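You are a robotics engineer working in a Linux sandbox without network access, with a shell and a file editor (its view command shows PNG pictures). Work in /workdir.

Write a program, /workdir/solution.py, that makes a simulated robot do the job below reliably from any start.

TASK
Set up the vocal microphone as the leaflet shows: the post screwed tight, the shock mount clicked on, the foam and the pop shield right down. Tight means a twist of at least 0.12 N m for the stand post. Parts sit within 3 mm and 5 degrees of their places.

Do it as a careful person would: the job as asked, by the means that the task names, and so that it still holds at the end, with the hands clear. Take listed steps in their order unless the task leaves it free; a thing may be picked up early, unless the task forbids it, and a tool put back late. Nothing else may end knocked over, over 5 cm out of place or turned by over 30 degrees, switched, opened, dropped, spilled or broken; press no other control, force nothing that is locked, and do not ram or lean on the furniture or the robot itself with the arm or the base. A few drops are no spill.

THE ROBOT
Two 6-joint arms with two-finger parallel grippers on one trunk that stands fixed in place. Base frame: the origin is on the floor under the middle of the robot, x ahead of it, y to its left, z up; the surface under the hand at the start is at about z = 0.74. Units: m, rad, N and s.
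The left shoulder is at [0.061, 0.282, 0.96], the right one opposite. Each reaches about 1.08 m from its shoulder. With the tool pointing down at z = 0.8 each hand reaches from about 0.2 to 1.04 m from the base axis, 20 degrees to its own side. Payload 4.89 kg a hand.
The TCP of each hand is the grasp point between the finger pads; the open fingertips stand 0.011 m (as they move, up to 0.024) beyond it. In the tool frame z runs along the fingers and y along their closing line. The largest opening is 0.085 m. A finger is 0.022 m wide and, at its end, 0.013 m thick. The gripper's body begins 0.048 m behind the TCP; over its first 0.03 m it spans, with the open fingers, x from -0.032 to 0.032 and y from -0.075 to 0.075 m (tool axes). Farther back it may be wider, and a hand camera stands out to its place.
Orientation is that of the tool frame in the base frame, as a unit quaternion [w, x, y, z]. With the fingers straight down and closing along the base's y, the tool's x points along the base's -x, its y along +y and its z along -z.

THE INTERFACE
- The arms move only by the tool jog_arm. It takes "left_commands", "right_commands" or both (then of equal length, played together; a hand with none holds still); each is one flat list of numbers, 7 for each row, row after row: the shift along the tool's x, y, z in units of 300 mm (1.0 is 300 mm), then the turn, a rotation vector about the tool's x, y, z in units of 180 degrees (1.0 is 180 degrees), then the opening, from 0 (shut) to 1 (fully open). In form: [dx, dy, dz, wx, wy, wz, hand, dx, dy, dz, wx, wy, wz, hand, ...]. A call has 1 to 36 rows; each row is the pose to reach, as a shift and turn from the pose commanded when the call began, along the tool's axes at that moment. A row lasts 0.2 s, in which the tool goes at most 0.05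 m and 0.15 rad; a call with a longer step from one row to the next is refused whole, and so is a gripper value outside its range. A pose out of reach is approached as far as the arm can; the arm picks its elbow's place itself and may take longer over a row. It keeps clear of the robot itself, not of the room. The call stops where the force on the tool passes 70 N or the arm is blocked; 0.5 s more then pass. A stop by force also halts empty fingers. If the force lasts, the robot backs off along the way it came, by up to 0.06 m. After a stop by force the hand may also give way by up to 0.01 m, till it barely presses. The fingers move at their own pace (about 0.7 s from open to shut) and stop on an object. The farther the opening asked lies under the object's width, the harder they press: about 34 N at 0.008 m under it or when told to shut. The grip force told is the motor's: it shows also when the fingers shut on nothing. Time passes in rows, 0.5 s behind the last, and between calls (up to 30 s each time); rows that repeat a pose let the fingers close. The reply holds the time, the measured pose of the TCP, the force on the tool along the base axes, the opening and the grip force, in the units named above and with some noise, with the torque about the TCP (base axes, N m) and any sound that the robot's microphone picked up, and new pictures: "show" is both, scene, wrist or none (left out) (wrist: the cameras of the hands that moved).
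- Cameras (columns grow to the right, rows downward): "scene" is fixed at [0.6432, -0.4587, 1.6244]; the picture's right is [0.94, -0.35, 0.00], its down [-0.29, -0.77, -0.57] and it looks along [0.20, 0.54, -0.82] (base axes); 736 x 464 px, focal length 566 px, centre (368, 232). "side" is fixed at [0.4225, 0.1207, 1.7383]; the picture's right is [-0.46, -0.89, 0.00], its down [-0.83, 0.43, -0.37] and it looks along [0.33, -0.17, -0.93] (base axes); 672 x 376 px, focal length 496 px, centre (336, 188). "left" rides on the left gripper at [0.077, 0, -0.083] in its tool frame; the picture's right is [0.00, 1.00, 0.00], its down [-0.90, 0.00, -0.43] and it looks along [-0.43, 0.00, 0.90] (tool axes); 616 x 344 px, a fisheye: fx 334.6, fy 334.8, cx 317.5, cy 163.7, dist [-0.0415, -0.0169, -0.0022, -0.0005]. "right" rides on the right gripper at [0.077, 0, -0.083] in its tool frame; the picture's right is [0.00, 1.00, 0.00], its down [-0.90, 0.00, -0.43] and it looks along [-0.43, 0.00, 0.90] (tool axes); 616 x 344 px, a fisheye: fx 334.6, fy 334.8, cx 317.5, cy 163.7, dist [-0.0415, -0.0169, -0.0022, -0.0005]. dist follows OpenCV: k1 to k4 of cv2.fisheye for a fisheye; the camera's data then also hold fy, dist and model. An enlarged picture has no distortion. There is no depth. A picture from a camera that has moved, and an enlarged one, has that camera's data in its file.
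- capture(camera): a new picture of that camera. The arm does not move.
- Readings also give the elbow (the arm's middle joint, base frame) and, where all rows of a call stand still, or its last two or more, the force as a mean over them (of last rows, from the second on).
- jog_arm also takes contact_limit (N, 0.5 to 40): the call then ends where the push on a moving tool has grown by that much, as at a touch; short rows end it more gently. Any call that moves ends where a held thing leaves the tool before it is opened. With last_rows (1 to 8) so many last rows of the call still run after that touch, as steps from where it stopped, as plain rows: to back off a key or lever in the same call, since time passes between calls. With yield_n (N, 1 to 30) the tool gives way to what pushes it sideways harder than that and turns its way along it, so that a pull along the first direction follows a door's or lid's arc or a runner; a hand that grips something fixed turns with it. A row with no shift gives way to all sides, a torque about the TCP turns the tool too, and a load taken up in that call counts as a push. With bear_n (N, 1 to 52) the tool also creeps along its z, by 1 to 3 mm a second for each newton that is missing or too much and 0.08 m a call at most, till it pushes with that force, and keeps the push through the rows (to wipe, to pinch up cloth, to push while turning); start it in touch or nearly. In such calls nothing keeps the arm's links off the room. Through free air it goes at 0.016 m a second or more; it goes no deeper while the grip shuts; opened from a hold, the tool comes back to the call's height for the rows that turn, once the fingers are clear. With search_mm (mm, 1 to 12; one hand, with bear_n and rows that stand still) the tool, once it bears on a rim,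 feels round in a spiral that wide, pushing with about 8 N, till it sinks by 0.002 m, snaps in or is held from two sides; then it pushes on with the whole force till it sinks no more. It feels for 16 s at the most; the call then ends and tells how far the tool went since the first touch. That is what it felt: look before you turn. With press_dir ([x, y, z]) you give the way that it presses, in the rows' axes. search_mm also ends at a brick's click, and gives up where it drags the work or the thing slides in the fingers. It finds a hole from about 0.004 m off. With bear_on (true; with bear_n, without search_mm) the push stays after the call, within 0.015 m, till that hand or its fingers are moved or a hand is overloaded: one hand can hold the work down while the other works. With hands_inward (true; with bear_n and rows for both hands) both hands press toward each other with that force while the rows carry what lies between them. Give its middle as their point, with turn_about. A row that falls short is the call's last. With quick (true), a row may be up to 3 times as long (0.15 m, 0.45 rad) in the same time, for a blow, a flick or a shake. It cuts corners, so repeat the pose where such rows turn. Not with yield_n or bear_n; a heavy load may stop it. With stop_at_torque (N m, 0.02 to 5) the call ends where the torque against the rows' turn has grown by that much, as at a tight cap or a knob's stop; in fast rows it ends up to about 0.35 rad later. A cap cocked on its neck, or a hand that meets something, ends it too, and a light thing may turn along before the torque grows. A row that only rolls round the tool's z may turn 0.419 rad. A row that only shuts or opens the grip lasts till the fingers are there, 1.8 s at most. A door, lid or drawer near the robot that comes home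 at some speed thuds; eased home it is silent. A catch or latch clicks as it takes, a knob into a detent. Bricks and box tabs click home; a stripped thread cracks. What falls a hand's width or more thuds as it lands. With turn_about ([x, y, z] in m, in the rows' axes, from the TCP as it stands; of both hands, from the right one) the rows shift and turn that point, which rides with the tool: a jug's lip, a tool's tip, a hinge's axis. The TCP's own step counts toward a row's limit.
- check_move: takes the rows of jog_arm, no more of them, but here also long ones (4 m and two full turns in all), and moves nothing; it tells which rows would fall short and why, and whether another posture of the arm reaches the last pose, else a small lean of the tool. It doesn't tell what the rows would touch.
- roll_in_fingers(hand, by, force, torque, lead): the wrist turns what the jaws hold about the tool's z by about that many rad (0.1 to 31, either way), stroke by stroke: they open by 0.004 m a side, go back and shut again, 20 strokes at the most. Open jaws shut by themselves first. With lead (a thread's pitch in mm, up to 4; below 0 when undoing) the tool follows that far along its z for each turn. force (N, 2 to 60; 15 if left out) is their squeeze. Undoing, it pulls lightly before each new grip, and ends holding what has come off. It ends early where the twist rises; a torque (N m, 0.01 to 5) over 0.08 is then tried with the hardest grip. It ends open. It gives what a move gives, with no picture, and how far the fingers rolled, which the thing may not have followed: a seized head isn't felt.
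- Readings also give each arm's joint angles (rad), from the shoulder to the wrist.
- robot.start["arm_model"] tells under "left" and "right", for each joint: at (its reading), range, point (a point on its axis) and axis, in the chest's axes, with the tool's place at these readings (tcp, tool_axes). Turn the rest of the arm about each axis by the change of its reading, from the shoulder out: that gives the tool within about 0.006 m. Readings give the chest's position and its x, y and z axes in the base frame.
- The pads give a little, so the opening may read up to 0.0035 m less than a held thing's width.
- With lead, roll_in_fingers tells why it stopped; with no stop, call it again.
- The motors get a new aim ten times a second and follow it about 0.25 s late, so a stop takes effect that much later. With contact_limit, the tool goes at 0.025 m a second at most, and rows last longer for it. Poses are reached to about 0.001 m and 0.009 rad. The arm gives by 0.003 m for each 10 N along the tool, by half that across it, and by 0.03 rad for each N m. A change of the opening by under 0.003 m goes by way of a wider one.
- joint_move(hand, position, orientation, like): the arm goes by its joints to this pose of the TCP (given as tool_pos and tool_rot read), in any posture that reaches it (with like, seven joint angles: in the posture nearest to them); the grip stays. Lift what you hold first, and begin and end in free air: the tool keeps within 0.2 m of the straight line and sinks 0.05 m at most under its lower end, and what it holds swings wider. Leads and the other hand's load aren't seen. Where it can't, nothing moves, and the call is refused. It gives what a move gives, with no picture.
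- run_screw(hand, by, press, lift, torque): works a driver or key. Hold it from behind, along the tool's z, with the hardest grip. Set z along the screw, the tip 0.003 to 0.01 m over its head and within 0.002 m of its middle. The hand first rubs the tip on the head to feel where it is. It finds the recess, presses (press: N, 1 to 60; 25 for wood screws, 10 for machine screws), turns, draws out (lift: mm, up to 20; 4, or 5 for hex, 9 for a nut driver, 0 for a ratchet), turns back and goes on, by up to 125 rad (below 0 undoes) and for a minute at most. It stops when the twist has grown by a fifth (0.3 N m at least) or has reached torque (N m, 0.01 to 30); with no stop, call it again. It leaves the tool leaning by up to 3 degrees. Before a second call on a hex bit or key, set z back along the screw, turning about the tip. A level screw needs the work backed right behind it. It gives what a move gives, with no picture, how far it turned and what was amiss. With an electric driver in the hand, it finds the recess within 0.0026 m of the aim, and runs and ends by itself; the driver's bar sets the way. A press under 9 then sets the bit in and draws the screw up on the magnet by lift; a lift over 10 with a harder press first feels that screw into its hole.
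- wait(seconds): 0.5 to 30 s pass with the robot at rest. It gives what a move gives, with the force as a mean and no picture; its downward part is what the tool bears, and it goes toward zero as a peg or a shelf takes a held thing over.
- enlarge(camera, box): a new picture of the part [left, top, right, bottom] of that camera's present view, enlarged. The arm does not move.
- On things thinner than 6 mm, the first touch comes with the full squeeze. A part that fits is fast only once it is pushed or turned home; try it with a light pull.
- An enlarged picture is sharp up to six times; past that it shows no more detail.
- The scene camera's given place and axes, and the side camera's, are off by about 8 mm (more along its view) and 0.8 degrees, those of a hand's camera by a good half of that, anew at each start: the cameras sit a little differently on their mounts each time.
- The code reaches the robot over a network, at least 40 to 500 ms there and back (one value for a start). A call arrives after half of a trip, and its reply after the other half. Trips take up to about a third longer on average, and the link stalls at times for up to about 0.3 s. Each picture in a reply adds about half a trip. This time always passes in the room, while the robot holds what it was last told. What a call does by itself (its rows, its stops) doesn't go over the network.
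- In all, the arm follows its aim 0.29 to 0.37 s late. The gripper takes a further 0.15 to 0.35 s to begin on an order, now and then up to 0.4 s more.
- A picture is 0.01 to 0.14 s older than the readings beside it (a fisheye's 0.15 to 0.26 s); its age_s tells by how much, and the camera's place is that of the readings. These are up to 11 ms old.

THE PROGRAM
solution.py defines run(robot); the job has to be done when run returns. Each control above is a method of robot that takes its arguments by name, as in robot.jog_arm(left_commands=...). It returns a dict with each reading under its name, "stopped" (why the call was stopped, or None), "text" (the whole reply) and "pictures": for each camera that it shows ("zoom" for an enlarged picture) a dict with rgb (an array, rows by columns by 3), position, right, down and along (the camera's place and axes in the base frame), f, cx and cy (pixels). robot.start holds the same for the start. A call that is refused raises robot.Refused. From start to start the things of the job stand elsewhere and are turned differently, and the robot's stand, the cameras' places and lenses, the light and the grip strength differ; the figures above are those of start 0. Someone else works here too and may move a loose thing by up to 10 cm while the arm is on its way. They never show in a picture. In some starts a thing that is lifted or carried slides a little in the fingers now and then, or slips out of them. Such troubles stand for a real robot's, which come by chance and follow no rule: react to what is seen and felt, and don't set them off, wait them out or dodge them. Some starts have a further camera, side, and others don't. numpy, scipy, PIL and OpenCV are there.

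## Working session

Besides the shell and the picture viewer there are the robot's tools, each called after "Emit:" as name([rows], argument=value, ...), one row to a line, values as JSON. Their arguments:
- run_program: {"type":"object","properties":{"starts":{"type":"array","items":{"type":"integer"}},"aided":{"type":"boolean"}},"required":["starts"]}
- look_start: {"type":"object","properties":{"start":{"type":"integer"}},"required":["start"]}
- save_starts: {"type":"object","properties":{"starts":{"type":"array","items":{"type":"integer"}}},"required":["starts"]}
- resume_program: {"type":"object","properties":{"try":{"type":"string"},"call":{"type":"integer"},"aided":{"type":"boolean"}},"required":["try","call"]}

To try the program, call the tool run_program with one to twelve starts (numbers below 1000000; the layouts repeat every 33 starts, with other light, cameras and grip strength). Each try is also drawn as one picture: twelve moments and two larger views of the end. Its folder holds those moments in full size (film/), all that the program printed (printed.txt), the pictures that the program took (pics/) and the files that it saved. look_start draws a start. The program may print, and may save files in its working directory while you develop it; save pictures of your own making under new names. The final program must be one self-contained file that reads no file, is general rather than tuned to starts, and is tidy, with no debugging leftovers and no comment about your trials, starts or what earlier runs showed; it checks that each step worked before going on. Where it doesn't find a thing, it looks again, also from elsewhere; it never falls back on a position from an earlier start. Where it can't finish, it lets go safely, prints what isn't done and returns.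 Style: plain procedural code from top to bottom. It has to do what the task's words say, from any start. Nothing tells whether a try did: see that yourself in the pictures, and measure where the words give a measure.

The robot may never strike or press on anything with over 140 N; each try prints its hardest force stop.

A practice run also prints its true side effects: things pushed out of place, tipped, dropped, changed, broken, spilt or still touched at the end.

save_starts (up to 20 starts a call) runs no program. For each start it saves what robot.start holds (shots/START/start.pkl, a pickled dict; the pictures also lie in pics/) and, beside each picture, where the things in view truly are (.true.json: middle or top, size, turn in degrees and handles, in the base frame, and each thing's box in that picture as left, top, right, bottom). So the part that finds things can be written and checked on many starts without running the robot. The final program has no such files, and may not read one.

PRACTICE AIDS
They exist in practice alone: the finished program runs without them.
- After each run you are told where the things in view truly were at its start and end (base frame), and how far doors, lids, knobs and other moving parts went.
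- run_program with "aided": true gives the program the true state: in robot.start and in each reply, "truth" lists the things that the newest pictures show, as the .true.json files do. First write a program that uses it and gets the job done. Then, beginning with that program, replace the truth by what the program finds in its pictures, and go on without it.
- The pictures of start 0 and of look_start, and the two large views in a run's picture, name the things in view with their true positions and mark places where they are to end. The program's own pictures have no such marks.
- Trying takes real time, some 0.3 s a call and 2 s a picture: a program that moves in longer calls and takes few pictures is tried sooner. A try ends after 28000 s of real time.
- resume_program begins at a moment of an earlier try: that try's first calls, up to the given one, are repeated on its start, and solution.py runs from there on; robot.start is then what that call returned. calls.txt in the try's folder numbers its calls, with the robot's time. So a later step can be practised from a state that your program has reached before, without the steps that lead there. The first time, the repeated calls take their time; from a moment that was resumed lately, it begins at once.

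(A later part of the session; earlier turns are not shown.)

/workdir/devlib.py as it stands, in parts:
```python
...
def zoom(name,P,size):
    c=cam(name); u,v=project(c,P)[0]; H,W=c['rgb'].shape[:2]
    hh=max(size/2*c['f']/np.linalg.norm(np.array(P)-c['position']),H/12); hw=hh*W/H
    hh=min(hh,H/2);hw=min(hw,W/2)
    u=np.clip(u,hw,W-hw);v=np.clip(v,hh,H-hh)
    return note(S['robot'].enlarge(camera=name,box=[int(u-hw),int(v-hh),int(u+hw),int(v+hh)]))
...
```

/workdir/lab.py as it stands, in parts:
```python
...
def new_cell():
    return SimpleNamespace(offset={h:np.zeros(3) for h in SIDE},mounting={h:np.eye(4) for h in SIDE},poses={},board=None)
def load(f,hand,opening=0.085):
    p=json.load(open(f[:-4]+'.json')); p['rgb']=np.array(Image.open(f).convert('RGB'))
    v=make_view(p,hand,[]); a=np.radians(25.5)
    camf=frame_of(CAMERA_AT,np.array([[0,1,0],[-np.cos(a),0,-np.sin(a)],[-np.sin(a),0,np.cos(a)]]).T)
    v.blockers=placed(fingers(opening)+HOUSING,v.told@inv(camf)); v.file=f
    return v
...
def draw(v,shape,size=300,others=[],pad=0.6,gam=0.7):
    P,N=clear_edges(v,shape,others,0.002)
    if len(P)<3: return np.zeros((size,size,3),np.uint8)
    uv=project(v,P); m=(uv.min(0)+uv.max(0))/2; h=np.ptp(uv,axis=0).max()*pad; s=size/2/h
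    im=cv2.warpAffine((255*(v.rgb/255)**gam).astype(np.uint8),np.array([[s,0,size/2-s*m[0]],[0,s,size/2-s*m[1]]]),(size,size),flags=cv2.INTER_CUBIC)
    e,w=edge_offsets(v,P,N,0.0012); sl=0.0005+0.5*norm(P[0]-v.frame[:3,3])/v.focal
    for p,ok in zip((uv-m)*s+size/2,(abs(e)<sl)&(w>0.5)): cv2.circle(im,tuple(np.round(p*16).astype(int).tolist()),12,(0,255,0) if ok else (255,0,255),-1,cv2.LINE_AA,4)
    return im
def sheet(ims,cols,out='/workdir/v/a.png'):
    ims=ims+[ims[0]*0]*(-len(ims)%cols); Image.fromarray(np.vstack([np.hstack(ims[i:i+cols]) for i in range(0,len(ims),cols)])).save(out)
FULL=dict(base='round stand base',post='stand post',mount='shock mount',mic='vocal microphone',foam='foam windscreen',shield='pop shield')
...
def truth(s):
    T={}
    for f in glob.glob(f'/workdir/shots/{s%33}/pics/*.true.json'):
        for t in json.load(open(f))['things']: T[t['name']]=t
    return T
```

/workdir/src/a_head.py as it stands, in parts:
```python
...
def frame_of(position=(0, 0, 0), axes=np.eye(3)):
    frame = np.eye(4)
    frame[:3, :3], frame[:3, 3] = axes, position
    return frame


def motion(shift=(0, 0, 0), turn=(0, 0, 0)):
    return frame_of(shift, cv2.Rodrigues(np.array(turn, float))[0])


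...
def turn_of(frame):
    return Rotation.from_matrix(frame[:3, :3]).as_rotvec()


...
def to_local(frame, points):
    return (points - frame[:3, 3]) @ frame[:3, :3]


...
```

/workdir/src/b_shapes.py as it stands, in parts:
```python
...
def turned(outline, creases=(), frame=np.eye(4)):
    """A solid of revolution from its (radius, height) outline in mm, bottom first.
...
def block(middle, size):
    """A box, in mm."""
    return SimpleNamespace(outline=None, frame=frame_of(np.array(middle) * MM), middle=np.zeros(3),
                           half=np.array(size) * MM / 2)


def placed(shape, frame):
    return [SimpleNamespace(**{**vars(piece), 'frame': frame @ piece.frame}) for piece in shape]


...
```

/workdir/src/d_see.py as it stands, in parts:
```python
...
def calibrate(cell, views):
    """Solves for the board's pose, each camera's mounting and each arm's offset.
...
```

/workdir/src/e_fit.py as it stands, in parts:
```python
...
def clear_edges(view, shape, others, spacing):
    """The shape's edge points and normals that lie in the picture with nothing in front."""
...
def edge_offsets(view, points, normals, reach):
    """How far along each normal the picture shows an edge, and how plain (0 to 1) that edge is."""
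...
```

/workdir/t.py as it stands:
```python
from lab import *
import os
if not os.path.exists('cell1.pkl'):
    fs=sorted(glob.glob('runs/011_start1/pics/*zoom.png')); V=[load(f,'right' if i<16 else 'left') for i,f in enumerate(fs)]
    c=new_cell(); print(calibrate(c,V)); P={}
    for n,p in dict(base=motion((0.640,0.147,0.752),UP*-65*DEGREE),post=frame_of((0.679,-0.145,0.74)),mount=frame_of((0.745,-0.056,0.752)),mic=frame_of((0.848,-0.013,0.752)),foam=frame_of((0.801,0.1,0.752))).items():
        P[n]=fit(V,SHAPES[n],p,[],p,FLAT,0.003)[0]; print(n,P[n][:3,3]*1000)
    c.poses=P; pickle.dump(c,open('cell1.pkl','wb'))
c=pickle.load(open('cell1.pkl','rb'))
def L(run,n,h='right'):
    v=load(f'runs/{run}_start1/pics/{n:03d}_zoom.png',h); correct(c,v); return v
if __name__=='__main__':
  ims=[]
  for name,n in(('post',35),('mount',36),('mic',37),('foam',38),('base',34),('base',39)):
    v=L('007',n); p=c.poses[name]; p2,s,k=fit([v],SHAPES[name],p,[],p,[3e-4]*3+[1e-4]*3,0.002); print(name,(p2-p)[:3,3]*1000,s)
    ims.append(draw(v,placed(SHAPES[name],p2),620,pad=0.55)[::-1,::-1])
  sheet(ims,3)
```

```bash
cd /workdir; cat > t3.py <<'E'
from t import *
fs=sorted(glob.glob('runs/007_start1/pics/*zoom.png'))
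V=[load(f,'right' if i<5 else 'left') for i,f in enumerate(fs[:10])]
c2=new_cell(); print(calibrate(c2,V))
T=truth(1)
for n,p in c.poses.items():
    p2,s,k=fit(V,SHAPES[n],p,[],p,FLAT,0.003); print(n,p[:3,3]*1000,p2[:3,3]*1000,round(s,2),T[FULL[n]].get('middle',T[FULL[n]].get('top')))
for h in SIDE:
  ims=[]
  for name,n in(('post',35),('mount',36),('mic',37),('foam',38),('base',39)):
    v=L('007',n,h); p=c.poses[name]; R=v.frame[:3,:3]
    piv=frame_of(p[:3,3],R)
    p2,s,k=fit([v],SHAPES[name],p,[],piv,[6e-3,6e-3,1e-5]+[1e-4]*3,0.008); print(h,name,'dist',to_local(v.frame,p[:3,3])*1000,'shift cam',R.T@(p2-p)[:3,3]*1000,round(s,2))
E
python t3.py; grep -n "" runs/007_start1/printed.txt | cut -c1-200 | head -20; ls runs/007_start1
```

```text
{'left': np.int64(561), 'right': np.int64(591)}
base [639.944 146.929 752.002] [640.303 147.004 752.002] 0.9 None
post [ 678.854 -145.364  740.   ] [ 678.933 -145.315  740.   ] 0.71 None
mount [744.853 -56.306 751.999] [745.027 -56.27  751.999] 0.65 None
mic [847.685 -13.451 751.998] [847.829 -13.333 751.998] 0.82 None
foam [801.189  99.832 752.   ] [801.622  99.833 752.   ] 0.85 None
left post dist [-154.735  -52.486  254.145] shift cam [-0.398 -0.348  0.   ] 0.68
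left mount dist [-55.209 -38.547 302.463] shift cam [-0.409 -0.284  0.   ] 0.83
left mic dist [  5.512 -34.92  395.781] shift cam [-0.183 -1.164 -0.   ] 0.81
left foam dist [108.525 -37.479 329.623] shift cam [-0.541 -0.102  0.   ] 0.94
left base dist [125.703 -43.865 162.644] shift cam [ 0.124 -0.442  0.   ] 0.66
right post dist [-149.734  -51.754  260.203] shift cam [-6.791 -0.655 -0.   ] 0.36
right mount dist [-50.786 -37.09  309.484] shift cam [-6.078 -1.806 -0.   ] 0.71
right mic dist [  9.014 -33.104 403.381] shift cam [-3.399 -2.522 -0.   ] 0.8
right foam dist [112.668 -34.761 338.204] shift cam [-1.02  -3.887 -0.   ] 0.51
right base dist [131.485 -40.795 171.389] shift cam [ 0.473 -4.484 -0.   ] 0.6
1:v t 3.8 p [ 0.6192 -0.0798  1.1196] z [ 0.  0. -1.] F [-1.2, 0.3, 1.0] T [-0.02, 0.0, -0.03] o 0.0854 0.1 stop None []
2:{'reach': np.float64(0.6753767840095056), 'sing': np.float64(0.9999999999999999), 'w1z': np.float64(1.362), 'roll': np.float64(0.3505663096010464)} [0.34, 0.358, 0.0, 1.204, 1.562, 1.571, 0.34]
3:386.0 329.1 367.6
4:v t 7.2 p [ 0.72   -0.1304  1.12  ] z [-0.0012  0.0016 -1.    ] F [0.9, 0.6, -0.9] T [-0.01, 0.02, 0.0] o 0.0854 0.0 stop None []
5:{'reach': np.float64(0.730239362537617), 'sing': np.float64(0.9999999999999999), 'w1z': np.float64(1.362), 'roll': np.float64(-1.0720902760392546)} [0.225, 0.539, 0.0, 0.935, 1.473, 1.569, -1.082]
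6:386.0 329.1 367.6
7:v t 9.9 p [0.6194 0.0599 1.1199] z [ 0.3235  0.1158 -0.9391] F [-0.2, 0.4, -0.4] T [0.02, 0.02, 0.0] o 0.0854 0.0 stop None []
8:{'reach': np.float64(0.6575426454847372), 'sing': np.float64(0.9974494316339608), 'w1z': np.float64(1.3138711440059885), 'roll': np.float64(0.19789647064354954)} [0.55, 0.391, 0.0, 1.281, 2.018, 1.6
9:386.0 329.1 367.6
10:v t 13.5 p [0.681  0.1193 1.0997] z [-0.1329  0.2257 -0.9651] F [0.1, 0.5, 1.0] T [0.02, 0.0, 0.0] o 0.0854 0.0 stop None []
11:{'reach': np.float64(0.7962643950440161), 'sing': np.float64(0.9659805446941068), 'w1z': np.float64(1.3348184168923296), 'roll': np.float64(1.52966074634256)} [0.473, 0.86, 0.0, 0.459, 1.304, 1.306
12:386.0 329.1 367.6
13:v t 15.6 p [0.7147 0.0394 1.099 ] z [-0.1999  0.1024 -0.9744] F [0.0, -0.6, -0.6] T [0.02, 0.02, 0.01] o 0.0854 0.1 stop None []
14:SHORT right [ 0.74 -0.01  1.1 ] [0.7147 0.0394 1.099 ] h, approached as far as the arm can: row 6 (row 6: joint 3 at its end (1 is at the shoulder); short by 0.008 m and 0.052 rad)
15:right joints allow a turn about the tool's z of: [2.269, -3.84]
16:chest position: [0.0001, -0.0001, 0.96]
17:chest axes: [[1.0, 0.0, -0.0002], [0.0, 1.0, 0.0], [0.0002, 0.0, 1.0]]
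18:{'reach': np.float64(0.8303973415280572), 'sing': np.float64(0.9973237465803548), 'w1z': np.float64(1.3562272277815361), 'roll': np.float64(0.352118691824418)} [0.391, 1.016, 0.0, 0.119, 0.986, 1.3
19:386.0 329.1 367.6
20:v t 22.5 p [0.6189 0.16   1.1208] z [ 0.  0. -1.] F [-0.8, -0.3, 0.3] T [-0.02, 0.04, -0.03] o 0.0854 0.1 stop None []
calls.txt
film
film.png
pics
printed.txt
solution.py
```

```bash
cd /workdir; cat > t3.py <<'E'
from t import *
ims=[]
for name,n in(('post',35),('mount',36),('mic',37),('foam',38),('base',39),('base',34)):
    v=L('007',n,'left'); p=c.poses[name]; R=v.frame[:3,:3]
    piv=frame_of(p[:3,3],R)
    p2,s,k=fit([v],SHAPES[name],p,[],piv,[1e-3,1e-3,1e-5]+[1e-4]*3,0.002)
    ims.append(draw(v,placed(SHAPES[name],p2),620,pad=0.55)[::-1,::-1])
sheet(ims,3)
E
python t3.py
```

```text
(no output)
```

View /workdir/v/a.png

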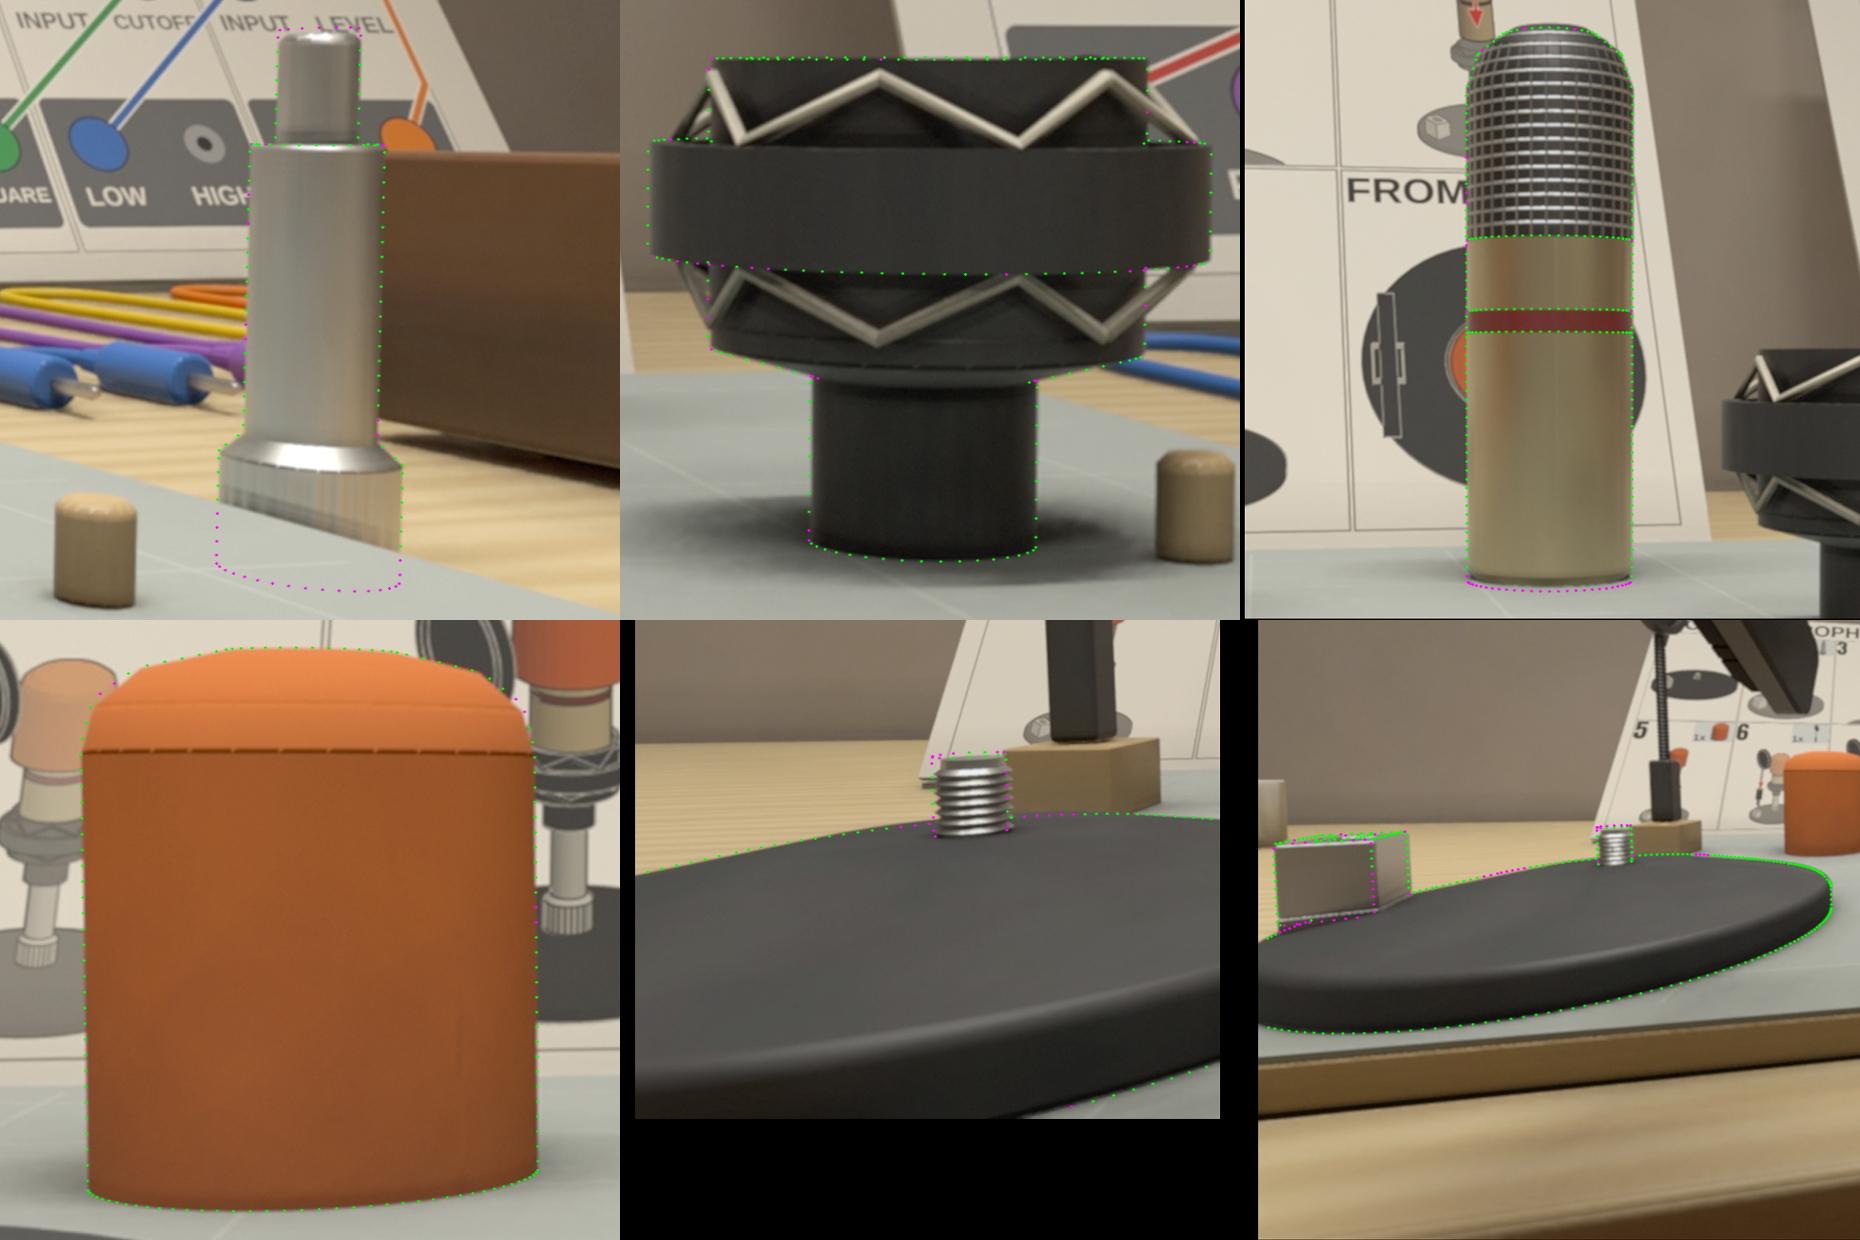

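```bash
cd /workdir; cat > t3.py <<'E'
from t import *
fs=sorted(glob.glob('runs/013_start1/pics/*zoom.png'))
for f in fs:
    p=json.load(open(f[:-4]+'.json')); print(f[-12:],p['position'],p['along'],p['f'])
print(truth(1)['pop shield'])
E
python t3.py; cat lst.py; python lst.py | cut -c1-220
```

```text
097_zoom.png [0.5168, -0.5697, 1.4516] [0.2024, 0.7153, -0.6688] 1408.4
101_zoom.png [0.7221, -0.0607, 0.931] [0.2854, 0.9278, -0.2403] 379.7
102_zoom.png [0.7221, -0.0607, 0.9311] [0.2855, 0.9277, -0.2403] 1242.1
103_zoom.png [0.7221, -0.0608, 0.9311] [0.2855, 0.9277, -0.2404] 1671.2
107_zoom.png [0.7218, -0.0605, 0.9312] [0.2855, 0.9277, -0.2404] 812.9
110_zoom.png [0.7218, -0.0605, 0.9312] [0.2855, 0.9277, -0.2404] 812.9
112_zoom.png [0.7217, -0.0604, 0.9312] [0.2855, 0.9277, -0.2405] 1612.6
113_zoom.png [0.7218, -0.0604, 0.9312] [0.2855, 0.9277, -0.2405] 338.3
114_zoom.png [0.7183, 0.201, 1.0991] [0.4352, -0.0003, -0.9004] 376.5
116_zoom.png [0.7218, -0.0604, 0.9312] [0.2855, 0.9277, -0.2404] 1612.6
117_zoom.png [0.7218, -0.0605, 0.9312] [0.2855, 0.9277, -0.2405] 338.3
119_zoom.png [0.7218, -0.0604, 0.9312] [0.2855, 0.9277, -0.2404] 1612.6
120_zoom.png [0.7218, -0.0604, 0.9312] [0.2855, 0.9277, -0.2404] 338.3
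121_zoom.png [0.7218, -0.0605, 0.9312] [0.2855, 0.9277, -0.2404] 898.8
127_zoom.png [0.4509, 0.0502, 0.8993] [0.7015, 0.6293, -0.3345] 1633.6
{'name': 'pop shield', 'centre': [0.8, 0.201, 0.864], 'size': [0.013, 0.08, 0.224], 'yaw': -90.0, 'tilt': 1, 'foot_top_z': [0.752, 0.976], 'box': [199, 214, 266, 367]}
import json,glob,pickle,sys
def truth(s):
    T={}
    for f in glob.glob(f'shots/{s}/pics/*.true.json'):
        for t in json.load(open(f))['things']:
            T[t['name']]=t
    return T
if __name__=='__main__':
  for s in range(33):
    T=truth(s)
    o=f'{s:2d} '
    for n in ['round stand base','stand post','shock mount','vocal microphone','foam windscreen','pop shield']:
        t=T.get(n)
        o+= '%.2f %5.2f %.3f t%3d|'%(*t['centre'],t['tilt']) if t else 'None|'
    print(o)
 0 0.66  0.02 0.769 t  0|0.60 -0.14 0.778 t  0|0.78 -0.17 0.766 t  0|0.89 -0.21 0.762 t 87|0.87  0.30 0.768 t 90|0.80  0.20 0.864 t  1|
 1 0.64  0.15 0.769 t  0|0.68 -0.14 0.778 t  0|0.74 -0.06 0.778 t  0|0.85 -0.01 0.814 t  0|0.80  0.10 0.786 t  0|0.80  0.20 0.864 t  1|
 2 0.60  0.16 0.769 t  0|0.62  0.05 0.790 t  0|0.73 -0.09 0.766 t  0|0.88  0.06 0.814 t  0|0.84 -0.10 0.780 t 13|0.79  0.26 0.864 t  1|
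 3 0.75  0.21 0.769 t  0|0.75 -0.05 0.778 t  0|0.83  0.10 0.778 t  0|0.94  0.03 0.814 t  0|0.80  0.37 0.774 t  0|0.84  0.31 0.864 t  1|
 4 0.62  0.14 0.769 t  0|0.69 -0.14 0.778 t  0|0.76 -0.07 0.778 t  0|0.98 -0.08 0.759 t 90|0.59 -0.09 0.786 t  0|0.82  0.19 0.864 t  1|
 5 0.69  0.07 0.769 t  0|0.59  0.02 0.778 t  0|0.76 -0.12 0.766 t  0|0.90  0.03 0.814 t  0|0.90  0.13 0.786 t  0|0.84  0.23 0.864 t  1|
 6 0.69  0.08 0.769 t  0|0.67 -0.09 0.790 t  0|0.79 -0.13 0.778 t  0|0.95 -0.04 0.814 t  0|0.88  0.08 0.786 t  0|0.87  0.18 0.864 t  1|
 7 0.63  0.26 0.769 t  0|0.59  0.04 0.790 t  0|0.74 -0.04 0.766 t  0|0.91  0.07 0.814 t  0|0.65  0.12 0.786 t  0|0.79  0.30 0.864 t  1|
 8 0.68  0.12 0.769 t  0|0.67  0.03 0.790 t  0|0.75 -0.10 0.766 t  0|0.90 -0.03 0.814 t  0|0.88  0.17 0.786 t  0|0.81  0.27 0.864 t  1|
 9 0.65  0.12 0.769 t  0|0.62 -0.18 0.778 t  0|0.70 -0.21 0.766 t  0|0.81 -0.21 0.802 t  0|0.78  0.02 0.786 t  0|0.81  0.14 0.864 t  1|
10 0.67  0.02 0.769 t  0|0.73 -0.17 0.790 t  0|0.82 -0.26 0.778 t  0|0.91 -0.24 0.814 t  0|0.83  0.14 0.774 t  0|0.84  0.05 0.864 t  1|
11 0.82 -0.01 0.769 t  0|0.69 -0.24 0.778 t  0|0.76 -0.25 0.766 t  0|0.96 -0.20 0.797 t 43|0.78  0.20 0.774 t  0|0.79  0.10 0.864 t  1|
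12 0.64  0.21 0.769 t  0|0.61  0.04 0.790 t  0|0.70 -0.12 0.766 t  0|0.82 -0.04 0.814 t  0|0.81  0.12 0.786 t  0|0.80  0.27 0.864 t  1|
13 0.65  0.06 0.769 t  0|0.69 -0.17 0.778 t  0|0.77 -0.12 0.778 t  0|0.89 -0.22 0.762 t 90|0.86  0.09 0.786 t  0|0.80  0.20 0.864 t  1|
14 0.84  0.03 0.769 t  0|0.70 -0.21 0.778 t  0|0.79 -0.15 0.778 t  0|0.96 -0.16 0.814 t  0|0.88 -0.21 0.774 t  0|0.89  0.16 0.864 t  1|
15 0.77  0.13 0.769 t  0|0.67 -0.10 0.778 t  0|0.77 -0.05 0.778 t  0|0.88 -0.07 0.814 t  0|0.95  0.04 0.786 t  0|0.85  0.25 0.864 t  1|
16 0.71  0.26 0.769 t  0|0.66 -0.11 0.778 t  0|0.82 -0.07 0.778 t  0|0.95 -0.16 0.762 t 89|0.86  0.02 0.786 t  0|0.85  0.25 0.864 t  1|
17 0.71  0.05 0.769 t  0|0.62 -0.16 0.778 t  0|0.69 -0.14 0.766 t  0|0.88 -0.03 0.814 t  0|0.89  0.11 0.786 t  0|0.80  0.20 0.864 t  1|
18 0.64  0.09 0.769 t  0|0.67 -0.21 0.778 t  0|0.71 -0.11 0.778 t  0|0.89 -0.03 0.814 t  0|0.89  0.12 0.786 t  0|0.79  0.19 0.864 t  1|
19 0.62  0.09 0.769 t  0|0.57 -0.06 0.790 t  0|0.72 -0.17 0.778 t  0|0.81 -0.08 0.814 t  0|0.79  0.23 0.774 t  0|0.80  0.15 0.864 t  1|
20 0.65  0.10 0.769 t  0|0.57 -0.06 0.778 t  0|0.73 -0.06 0.778 t  0|0.89  0.03 0.814 t  0|0.80  0.31 0.774 t  0|0.82  0.24 0.864 t  1|
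21 0.66  0.18 0.769 t  0|0.60 -0.01 0.778 t  0|0.77 -0.12 0.763 t 61|0.91  0.01 0.814 t  0|0.87  0.18 0.786 t  0|0.85  0.25 0.864 t  1|
22 0.67  0.08 0.769 t  0|0.62 -0.22 0.778 t  0|0.69 -0.13 0.778 t  0|0.97 -0.12 0.795 t 47|0.84 -0.08 0.786 t  0|0.80  0.16 0.864 t  1|
23 0.64  0.09 0.769 t  0|0.66 -0.07 0.790 t  0|0.78 -0.03 0.778 t  0|0.91 -0.02 0.814 t  0|0.82  0.30 0.774 t  0|0.80  0.23 0.864 t  1|
24 0.72 -0.05 0.769 t  0|0.75 -0.27 0.778 t  0|0.87 -0.20 0.778 t  0|0.97 -0.24 0.802 t  0|0.79  0.11 0.786 t  0|0.90  0.10 0.864 t  1|
25 0.62  0.05 0.769 t  0|0.62 -0.20 0.778 t  0|0.69 -0.20 0.763 t 61|0.83 -0.07 0.814 t  0|0.84  0.05 0.786 t  0|0.80  0.15 0.864 t  1|
26 0.78  0.08 0.769 t  0|0.57 -0.05 0.790 t  0|0.73 -0.07 0.778 t  0|0.83 -0.10 0.814 t  0|0.63 -0.06 0.786 t  0|0.80  0.22 0.864 t  1|
27 0.64  0.06 0.769 t  0|0.61 -0.17 0.790 t  0|0.73 -0.22 0.766 t  0|0.91 -0.07 0.814 t  0|0.68 -0.13 0.786 t  0|0.80  0.15 0.864 t  1|
28 0.70  0.08 0.769 t  0|0.70 -0.23 0.778 t  0|0.83 -0.14 0.778 t  0|0.89 -0.20 0.802 t  0|0.92  0.13 0.786 t  0|0.85  0.18 0.864 t  1|
29 0.66  0.05 0.769 t  0|0.61 -0.10 0.778 t  0|0.70 -0.09 0.766 t  0|0.89  0.06 0.814 t  0|0.92 -0.10 0.780 t 16|0.85  0.25 0.864 t  1|
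30 0.65  0.17 0.769 t  0|0.67  0.00 0.790 t  0|0.77 -0.00 0.778 t  0|0.91 -0.03 0.814 t  0|0.77 -0.12 0.774 t  0|0.80  0.27 0.864 t  1|
31 0.61  0.16 0.769 t  0|0.67 -0.17 0.778 t  0|0.73 -0.15 0.763 t 60|0.90 -0.20 0.762 t 87|0.75  0.06 0.786 t  0|0.79  0.21 0.864 t  1|
32 0.61  0.02 0.769 t  0|0.58 -0.12 0.790 t  0|0.71 -0.21 0.766 t  0|0.81 -0.17 0.814 t  0|0.89  0.14 0.786 t  0|0.79  0.14 0.864 t  1|
```

```bash
cd /workdir; cat > t3.py <<'E'
from t import *
ims=[]
p=motion((0.8,0.201,0.752),UP*-90*DEGREE)
V=[L('013',n) for n in(101,102,103)]
p,s,k=fit(V,SHAPES['shield'],p,[],p,[1e-3,1e-3,5e-4,0.03,0.03,0.05],0.005); print(p,s)
for v in V:
    ims.append(draw(v,placed(SHAPES['shield'],p),620,pad=0.55)[::-1,::-1])
for n in (112,116,127): ims.append(cv2.resize((255*(L('013',n).rgb/255)**0.7).astype(np.uint8),(620,620))[::-1,::-1])
sheet(ims,3)
E
python t3.py
```

```text
[[ 0.009  1.     0.001  0.8  ]
 [-1.     0.009  0.025  0.201]
 [ 0.025 -0.002  1.     0.752]
 [ 0.     0.     0.     1.   ]] 0.7070446
```

View /workdir/v/a.png

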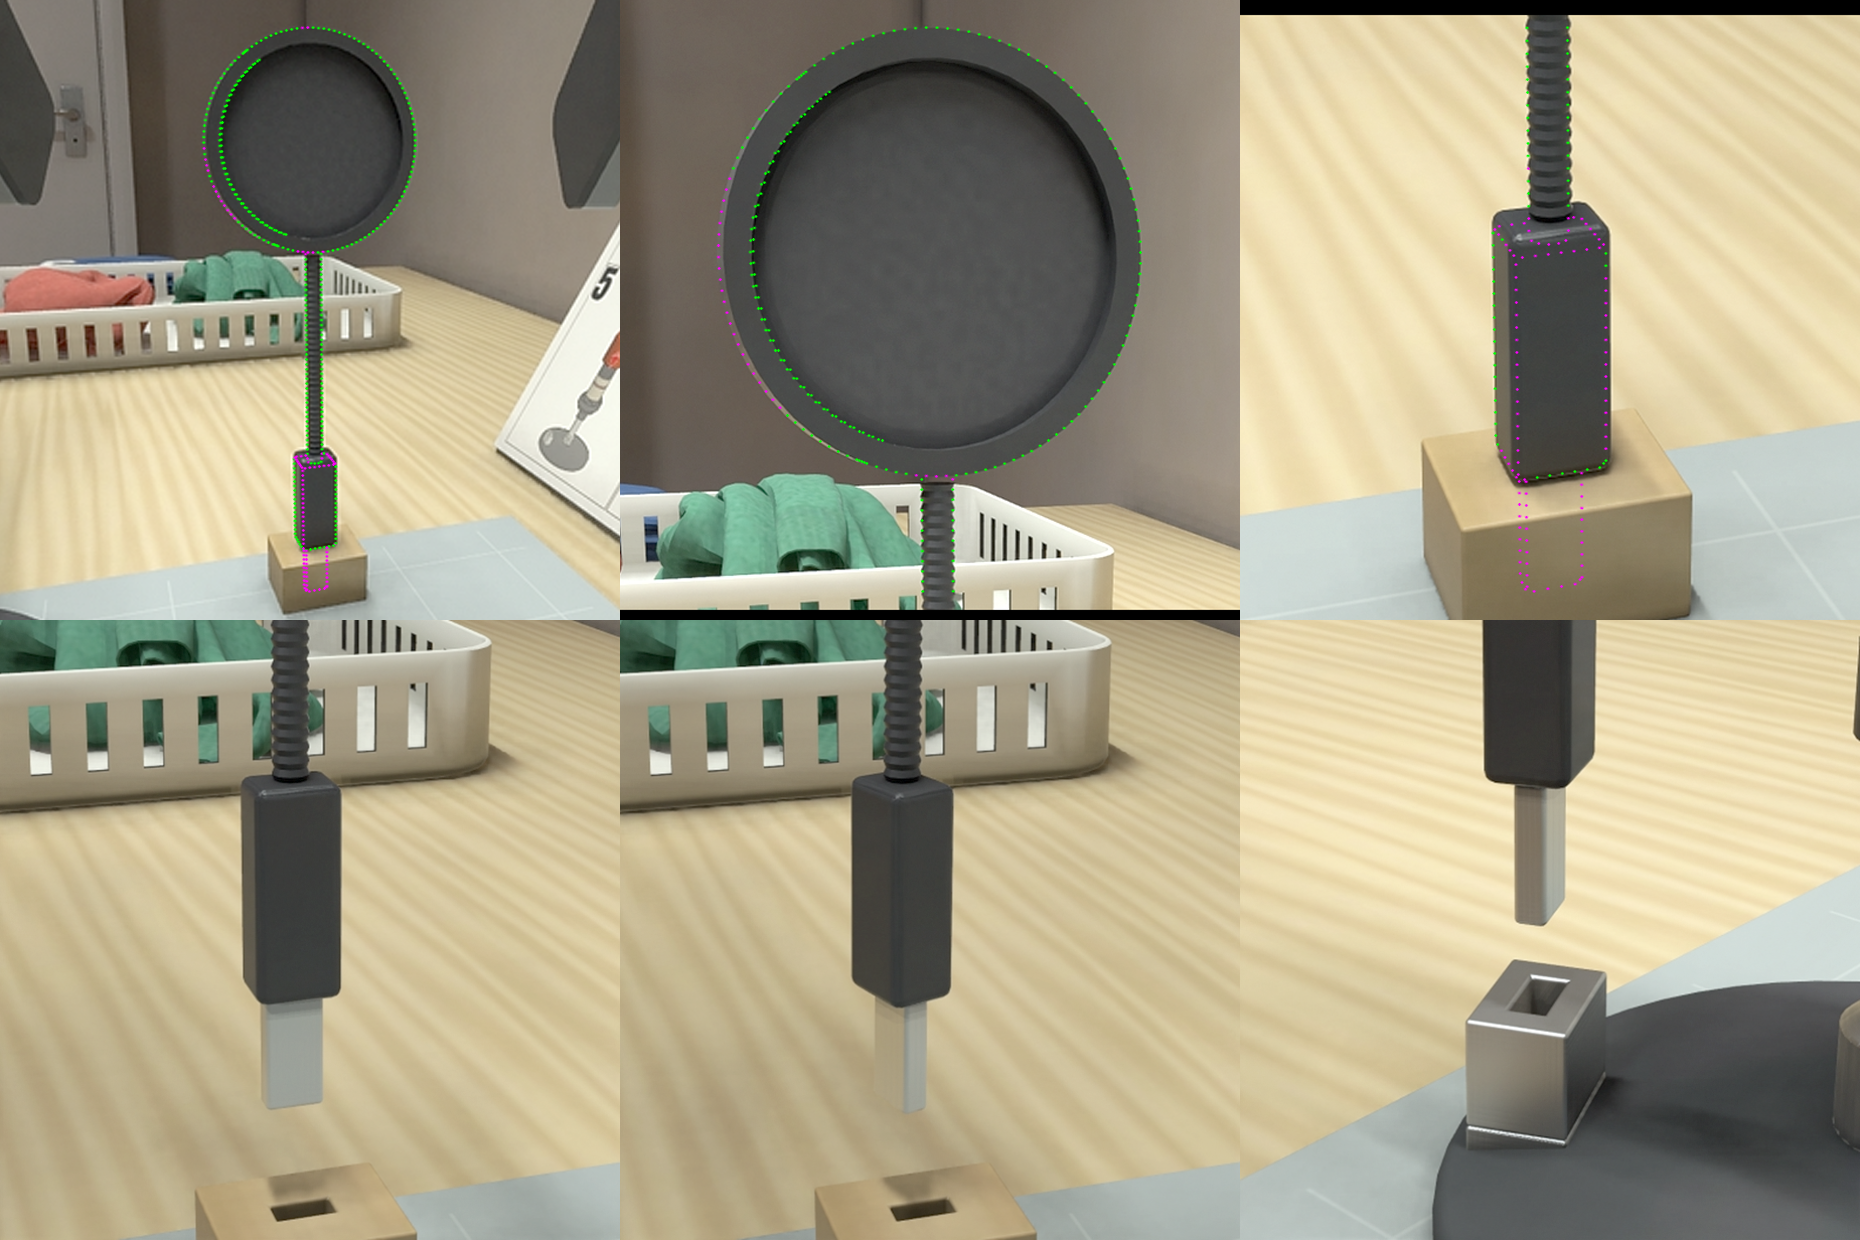

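```bash
cd /workdir; cat > t3.py <<'E'
from t import *
ims=[]
S=SHAPES['shield']
S=[S[0],turned([(0,60),(3,60),(3,144),(0,144)]),block((0,0,41),(12,14,38)),block((0,0,11),(4,10,22))]
for ns,yaw in(((112,113),-90),((116,117),-120),((119,120),-60)):
    V=[L('013',n) for n in ns]
    best=None
    for y in np.arange(-180,0,15):
        p=motion((0.8,0.201,0.782),UP*y*DEGREE)
        r=fit(V,S,p,[],p,[2e-3,2e-3,3e-3,0.02,0.02,0.1],0.005)
        if best is None or r[1]>best[1]: best=r
    p=best[0]; print(p[:3,3],turn_of(p)/DEGREE,best[1])
    ims.append(draw(V[0],placed(S[2:],p),620,pad=0.55)[::-1,::-1])
v=L('013',127); b=c.poses['base']
B=SHAPES['base']
B=[B[0],block((-57,0,24),(15,22,20)),block((-57,0,34),(5.4,11.4,0))]
b2,s,k=fit([v],B,b,[],b,FLAT,0.003); print((b2-b)[:3,3],turn_of(b)/DEGREE,turn_of(b2)/DEGREE,s)
ims.append(draw(v,placed(B[1:],b2),620,pad=0.55)[::-1,::-1])
v=L('007',34,'left');ims.append(draw(v,placed(B[1:],b2),620,pad=0.55)[::-1,::-1])
v=L('007',11,'right');ims.append(draw(v,placed(B[1:],b2),620,pad=0.55))
sheet(ims,3)
E
python t3.py
```

```text
[0.8   0.201 0.783] [   0.511   -0.622 -104.112] 0.4329399
[0.797 0.201 0.783] [  -0.319    0.31  -165.003] 0.40452293
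[0.799 0.2   0.783] [  0.7     0.195 -77.719] 0.37893787
[0.001 0.    0.   ] [ -0.     -0.    -64.562] [ -0.     -0.    -62.615] 0.75454426
```

View /workdir/v/a.png

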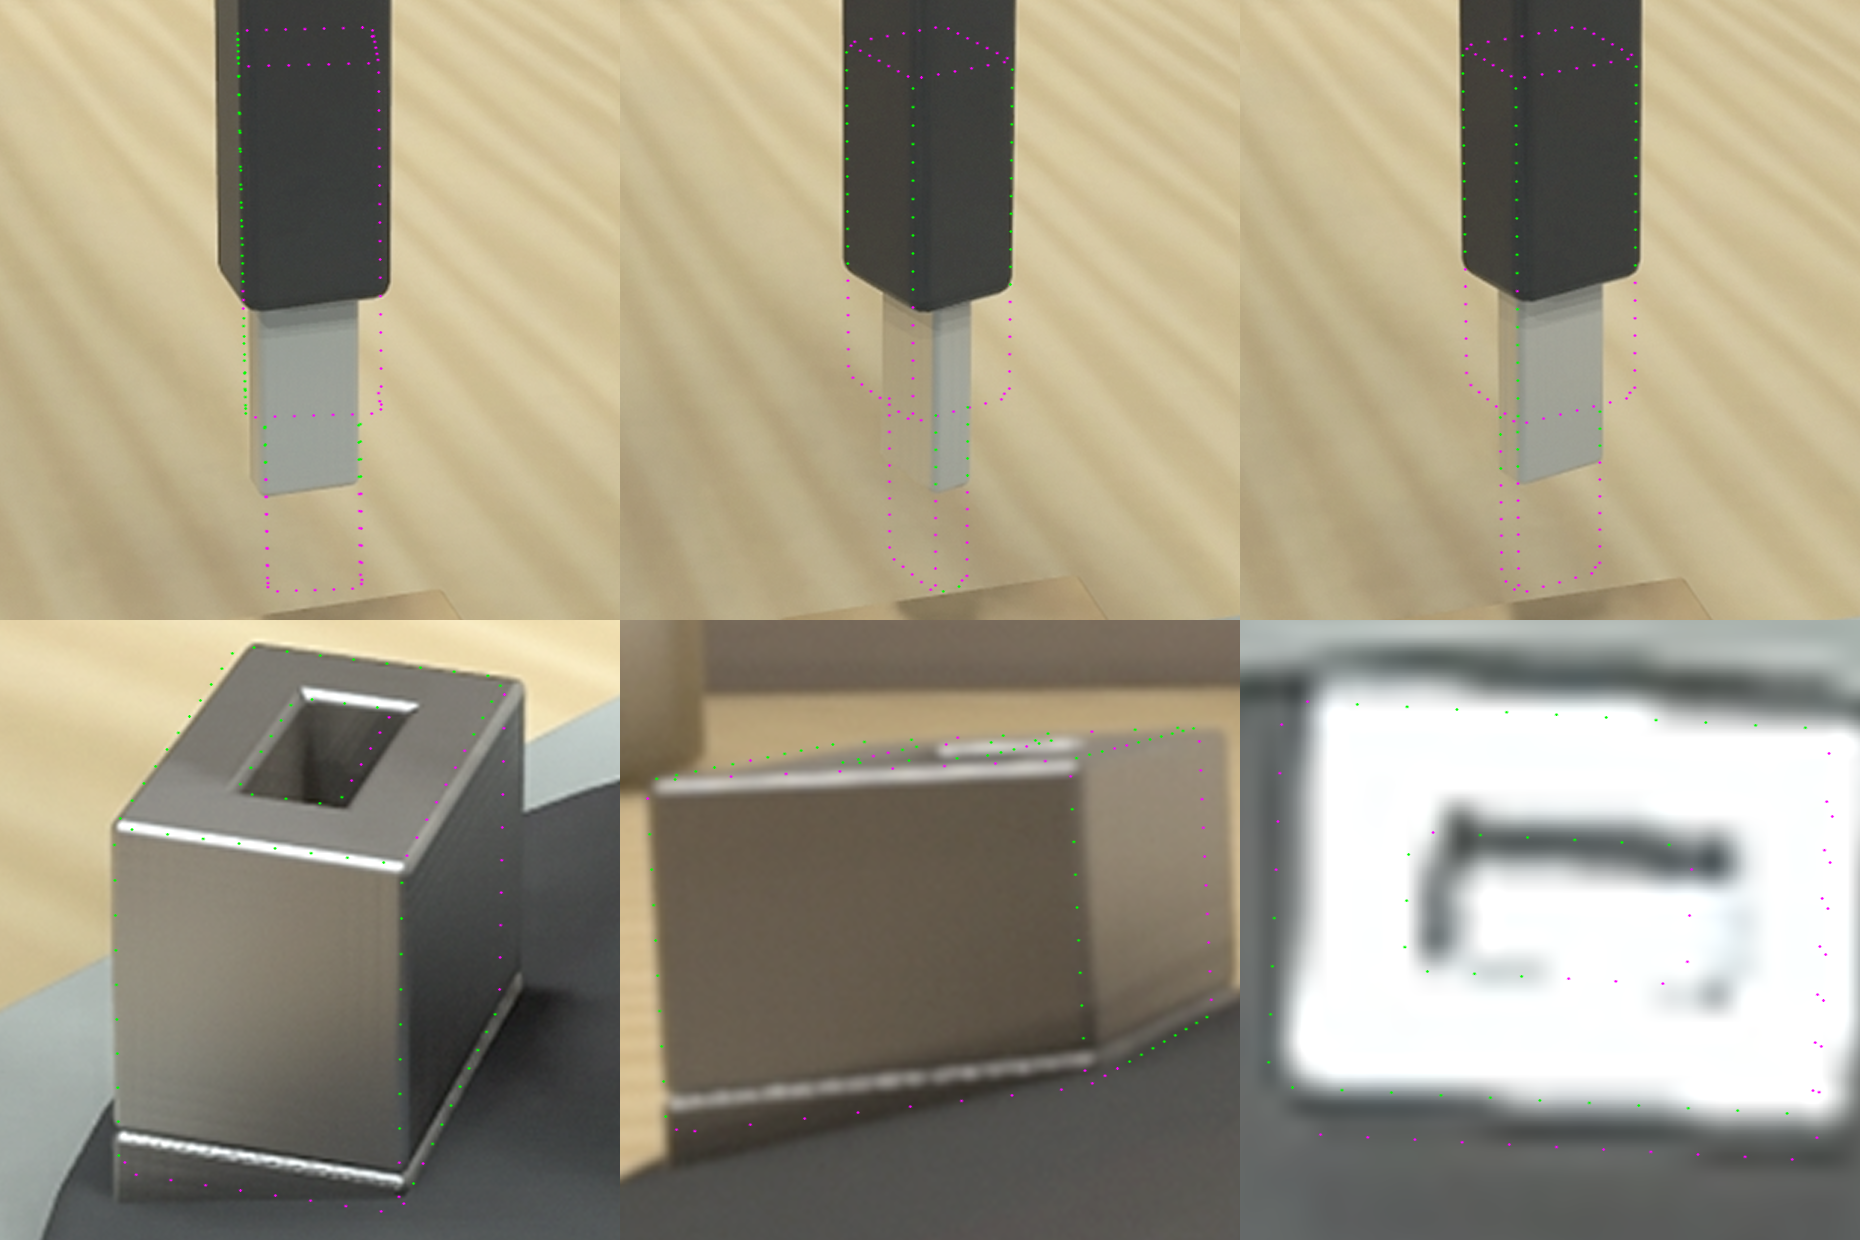

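```bash
cd /workdir; cat > t3.py <<'E'
from t import *
def cost(V,S,p,part):
    tot=[]
    for v in V:
        P,N=clear_edges(v,placed(S,p),[],0.001)
        e,w=edge_offsets(v,P,N,0.001); tot.append(w*np.exp(-(e/0.0004)**2))
    return np.concatenate(tot).mean()
def opt(f,x,steps=(0.5,0.25)):
    x=np.array(x,float); b=f(x)
    for s in steps:
      for it in range(4):
        imp=False
        for i in range(len(x)):
            for d in(s,-s):
                y=x.copy(); y[i]+=d; v=f(y)
                if v>b: b,x,imp=v,y,True; break
        if not imp: break
    return x,b
S0=SHAPES['shield']
mk=lambda x:[turned([(0,x[4]),(3,x[4]),(3,100),(0,100)]),block((0,0,(x[4]+x[5])/2),(x[0],x[1],x[4]-x[5])),block((0,0,x[5]/2),(x[2],x[3],x[5]))]
x0=[12,14,4,10,60,22]
Vs=[[L('013',n)] for n in (112,116,119)]; Ps=[]
for V,y in zip(Vs,(-90,-150,-60)):
    best=None
    for dy in(-15,0,15):
      for z in(0.792,0.797):
        p=motion((0.8,0.201,z),UP*(y+dy)*DEGREE)
        r=fit(V,mk(x0),p,[],p,[1e-3,1e-3,3e-3,0.01,0.01,0.1],0.003)
        if best is None or r[1]>best[1]: best=r
    Ps.append(best[0]); print(best[0][:3,3],turn_of(best[0])/DEGREE,best[1])
def f(x): return np.mean([cost(V,mk(x),fit(V,mk(x),p,[],p,[1e-3,1e-3,1e-3,0.005,0.005,0.03],0.0013)[0],None) for V,p in zip(Vs,Ps)])
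x,b=opt(f,x0,(0.5,)); print(x,b)
ims=[draw(V[0],placed(mk(x)[1:],fit(V,mk(x),p,[],p,[1e-3,1e-3,1e-3,0.005,0.005,0.03],0.0013)[0]),400,pad=0.55)[::-1,::-1] for V,p in zip(Vs,Ps)]
b=c.poses['base']; Vb=[[L('013',127)],[L('007',34,'left')]]
mb=lambda x:[block((-57,0,(x[2]+x[5])/2),(x[0],x[1],x[2]-x[5])),block((-57,0,x[2]),(x[3],x[4],0))]
def g(x): return np.mean([cost(V,mb(x),fit(V,mb(x),b,[],b@frame_of((-0.057,0,0)),[1e-3,1e-3,3e-4,1e-5,1e-5,0.01],0.0013)[0],None) for V in Vb])
x,s=opt(g,[16,22,34,6,12,16],(0.5,)); print(x,s)
for V in Vb:
    p=fit(V,mb(x),b,[],b@frame_of((-0.057,0,0)),[1e-3,1e-3,3e-4,1e-5,1e-5,0.01],0.0013)[0]; print((p-b)[:3,3]*1000)
    ims.append(draw(V[0],placed(mb(x),p),400,pad=0.55)[::-1,::-1])
sheet(ims,5)
E
python t3.py
```

```text
[0.799 0.201 0.796] [  0.106  -0.247 -76.329] 0.5899971
[0.798 0.202 0.795] [   0.538   -0.307 -168.846] 0.4926486
[0.799 0.201 0.796] [  0.023  -0.187 -73.077] 0.62498844
[12.5 14.   3.5 11.  61.  21.5] 0.49565679059743584
[15.5 23.  33.5  6.  11.  16. ] 0.6505952432688054
[-0.001 -0.316 -0.033]
[ 0.264 -0.241 -0.011]
```

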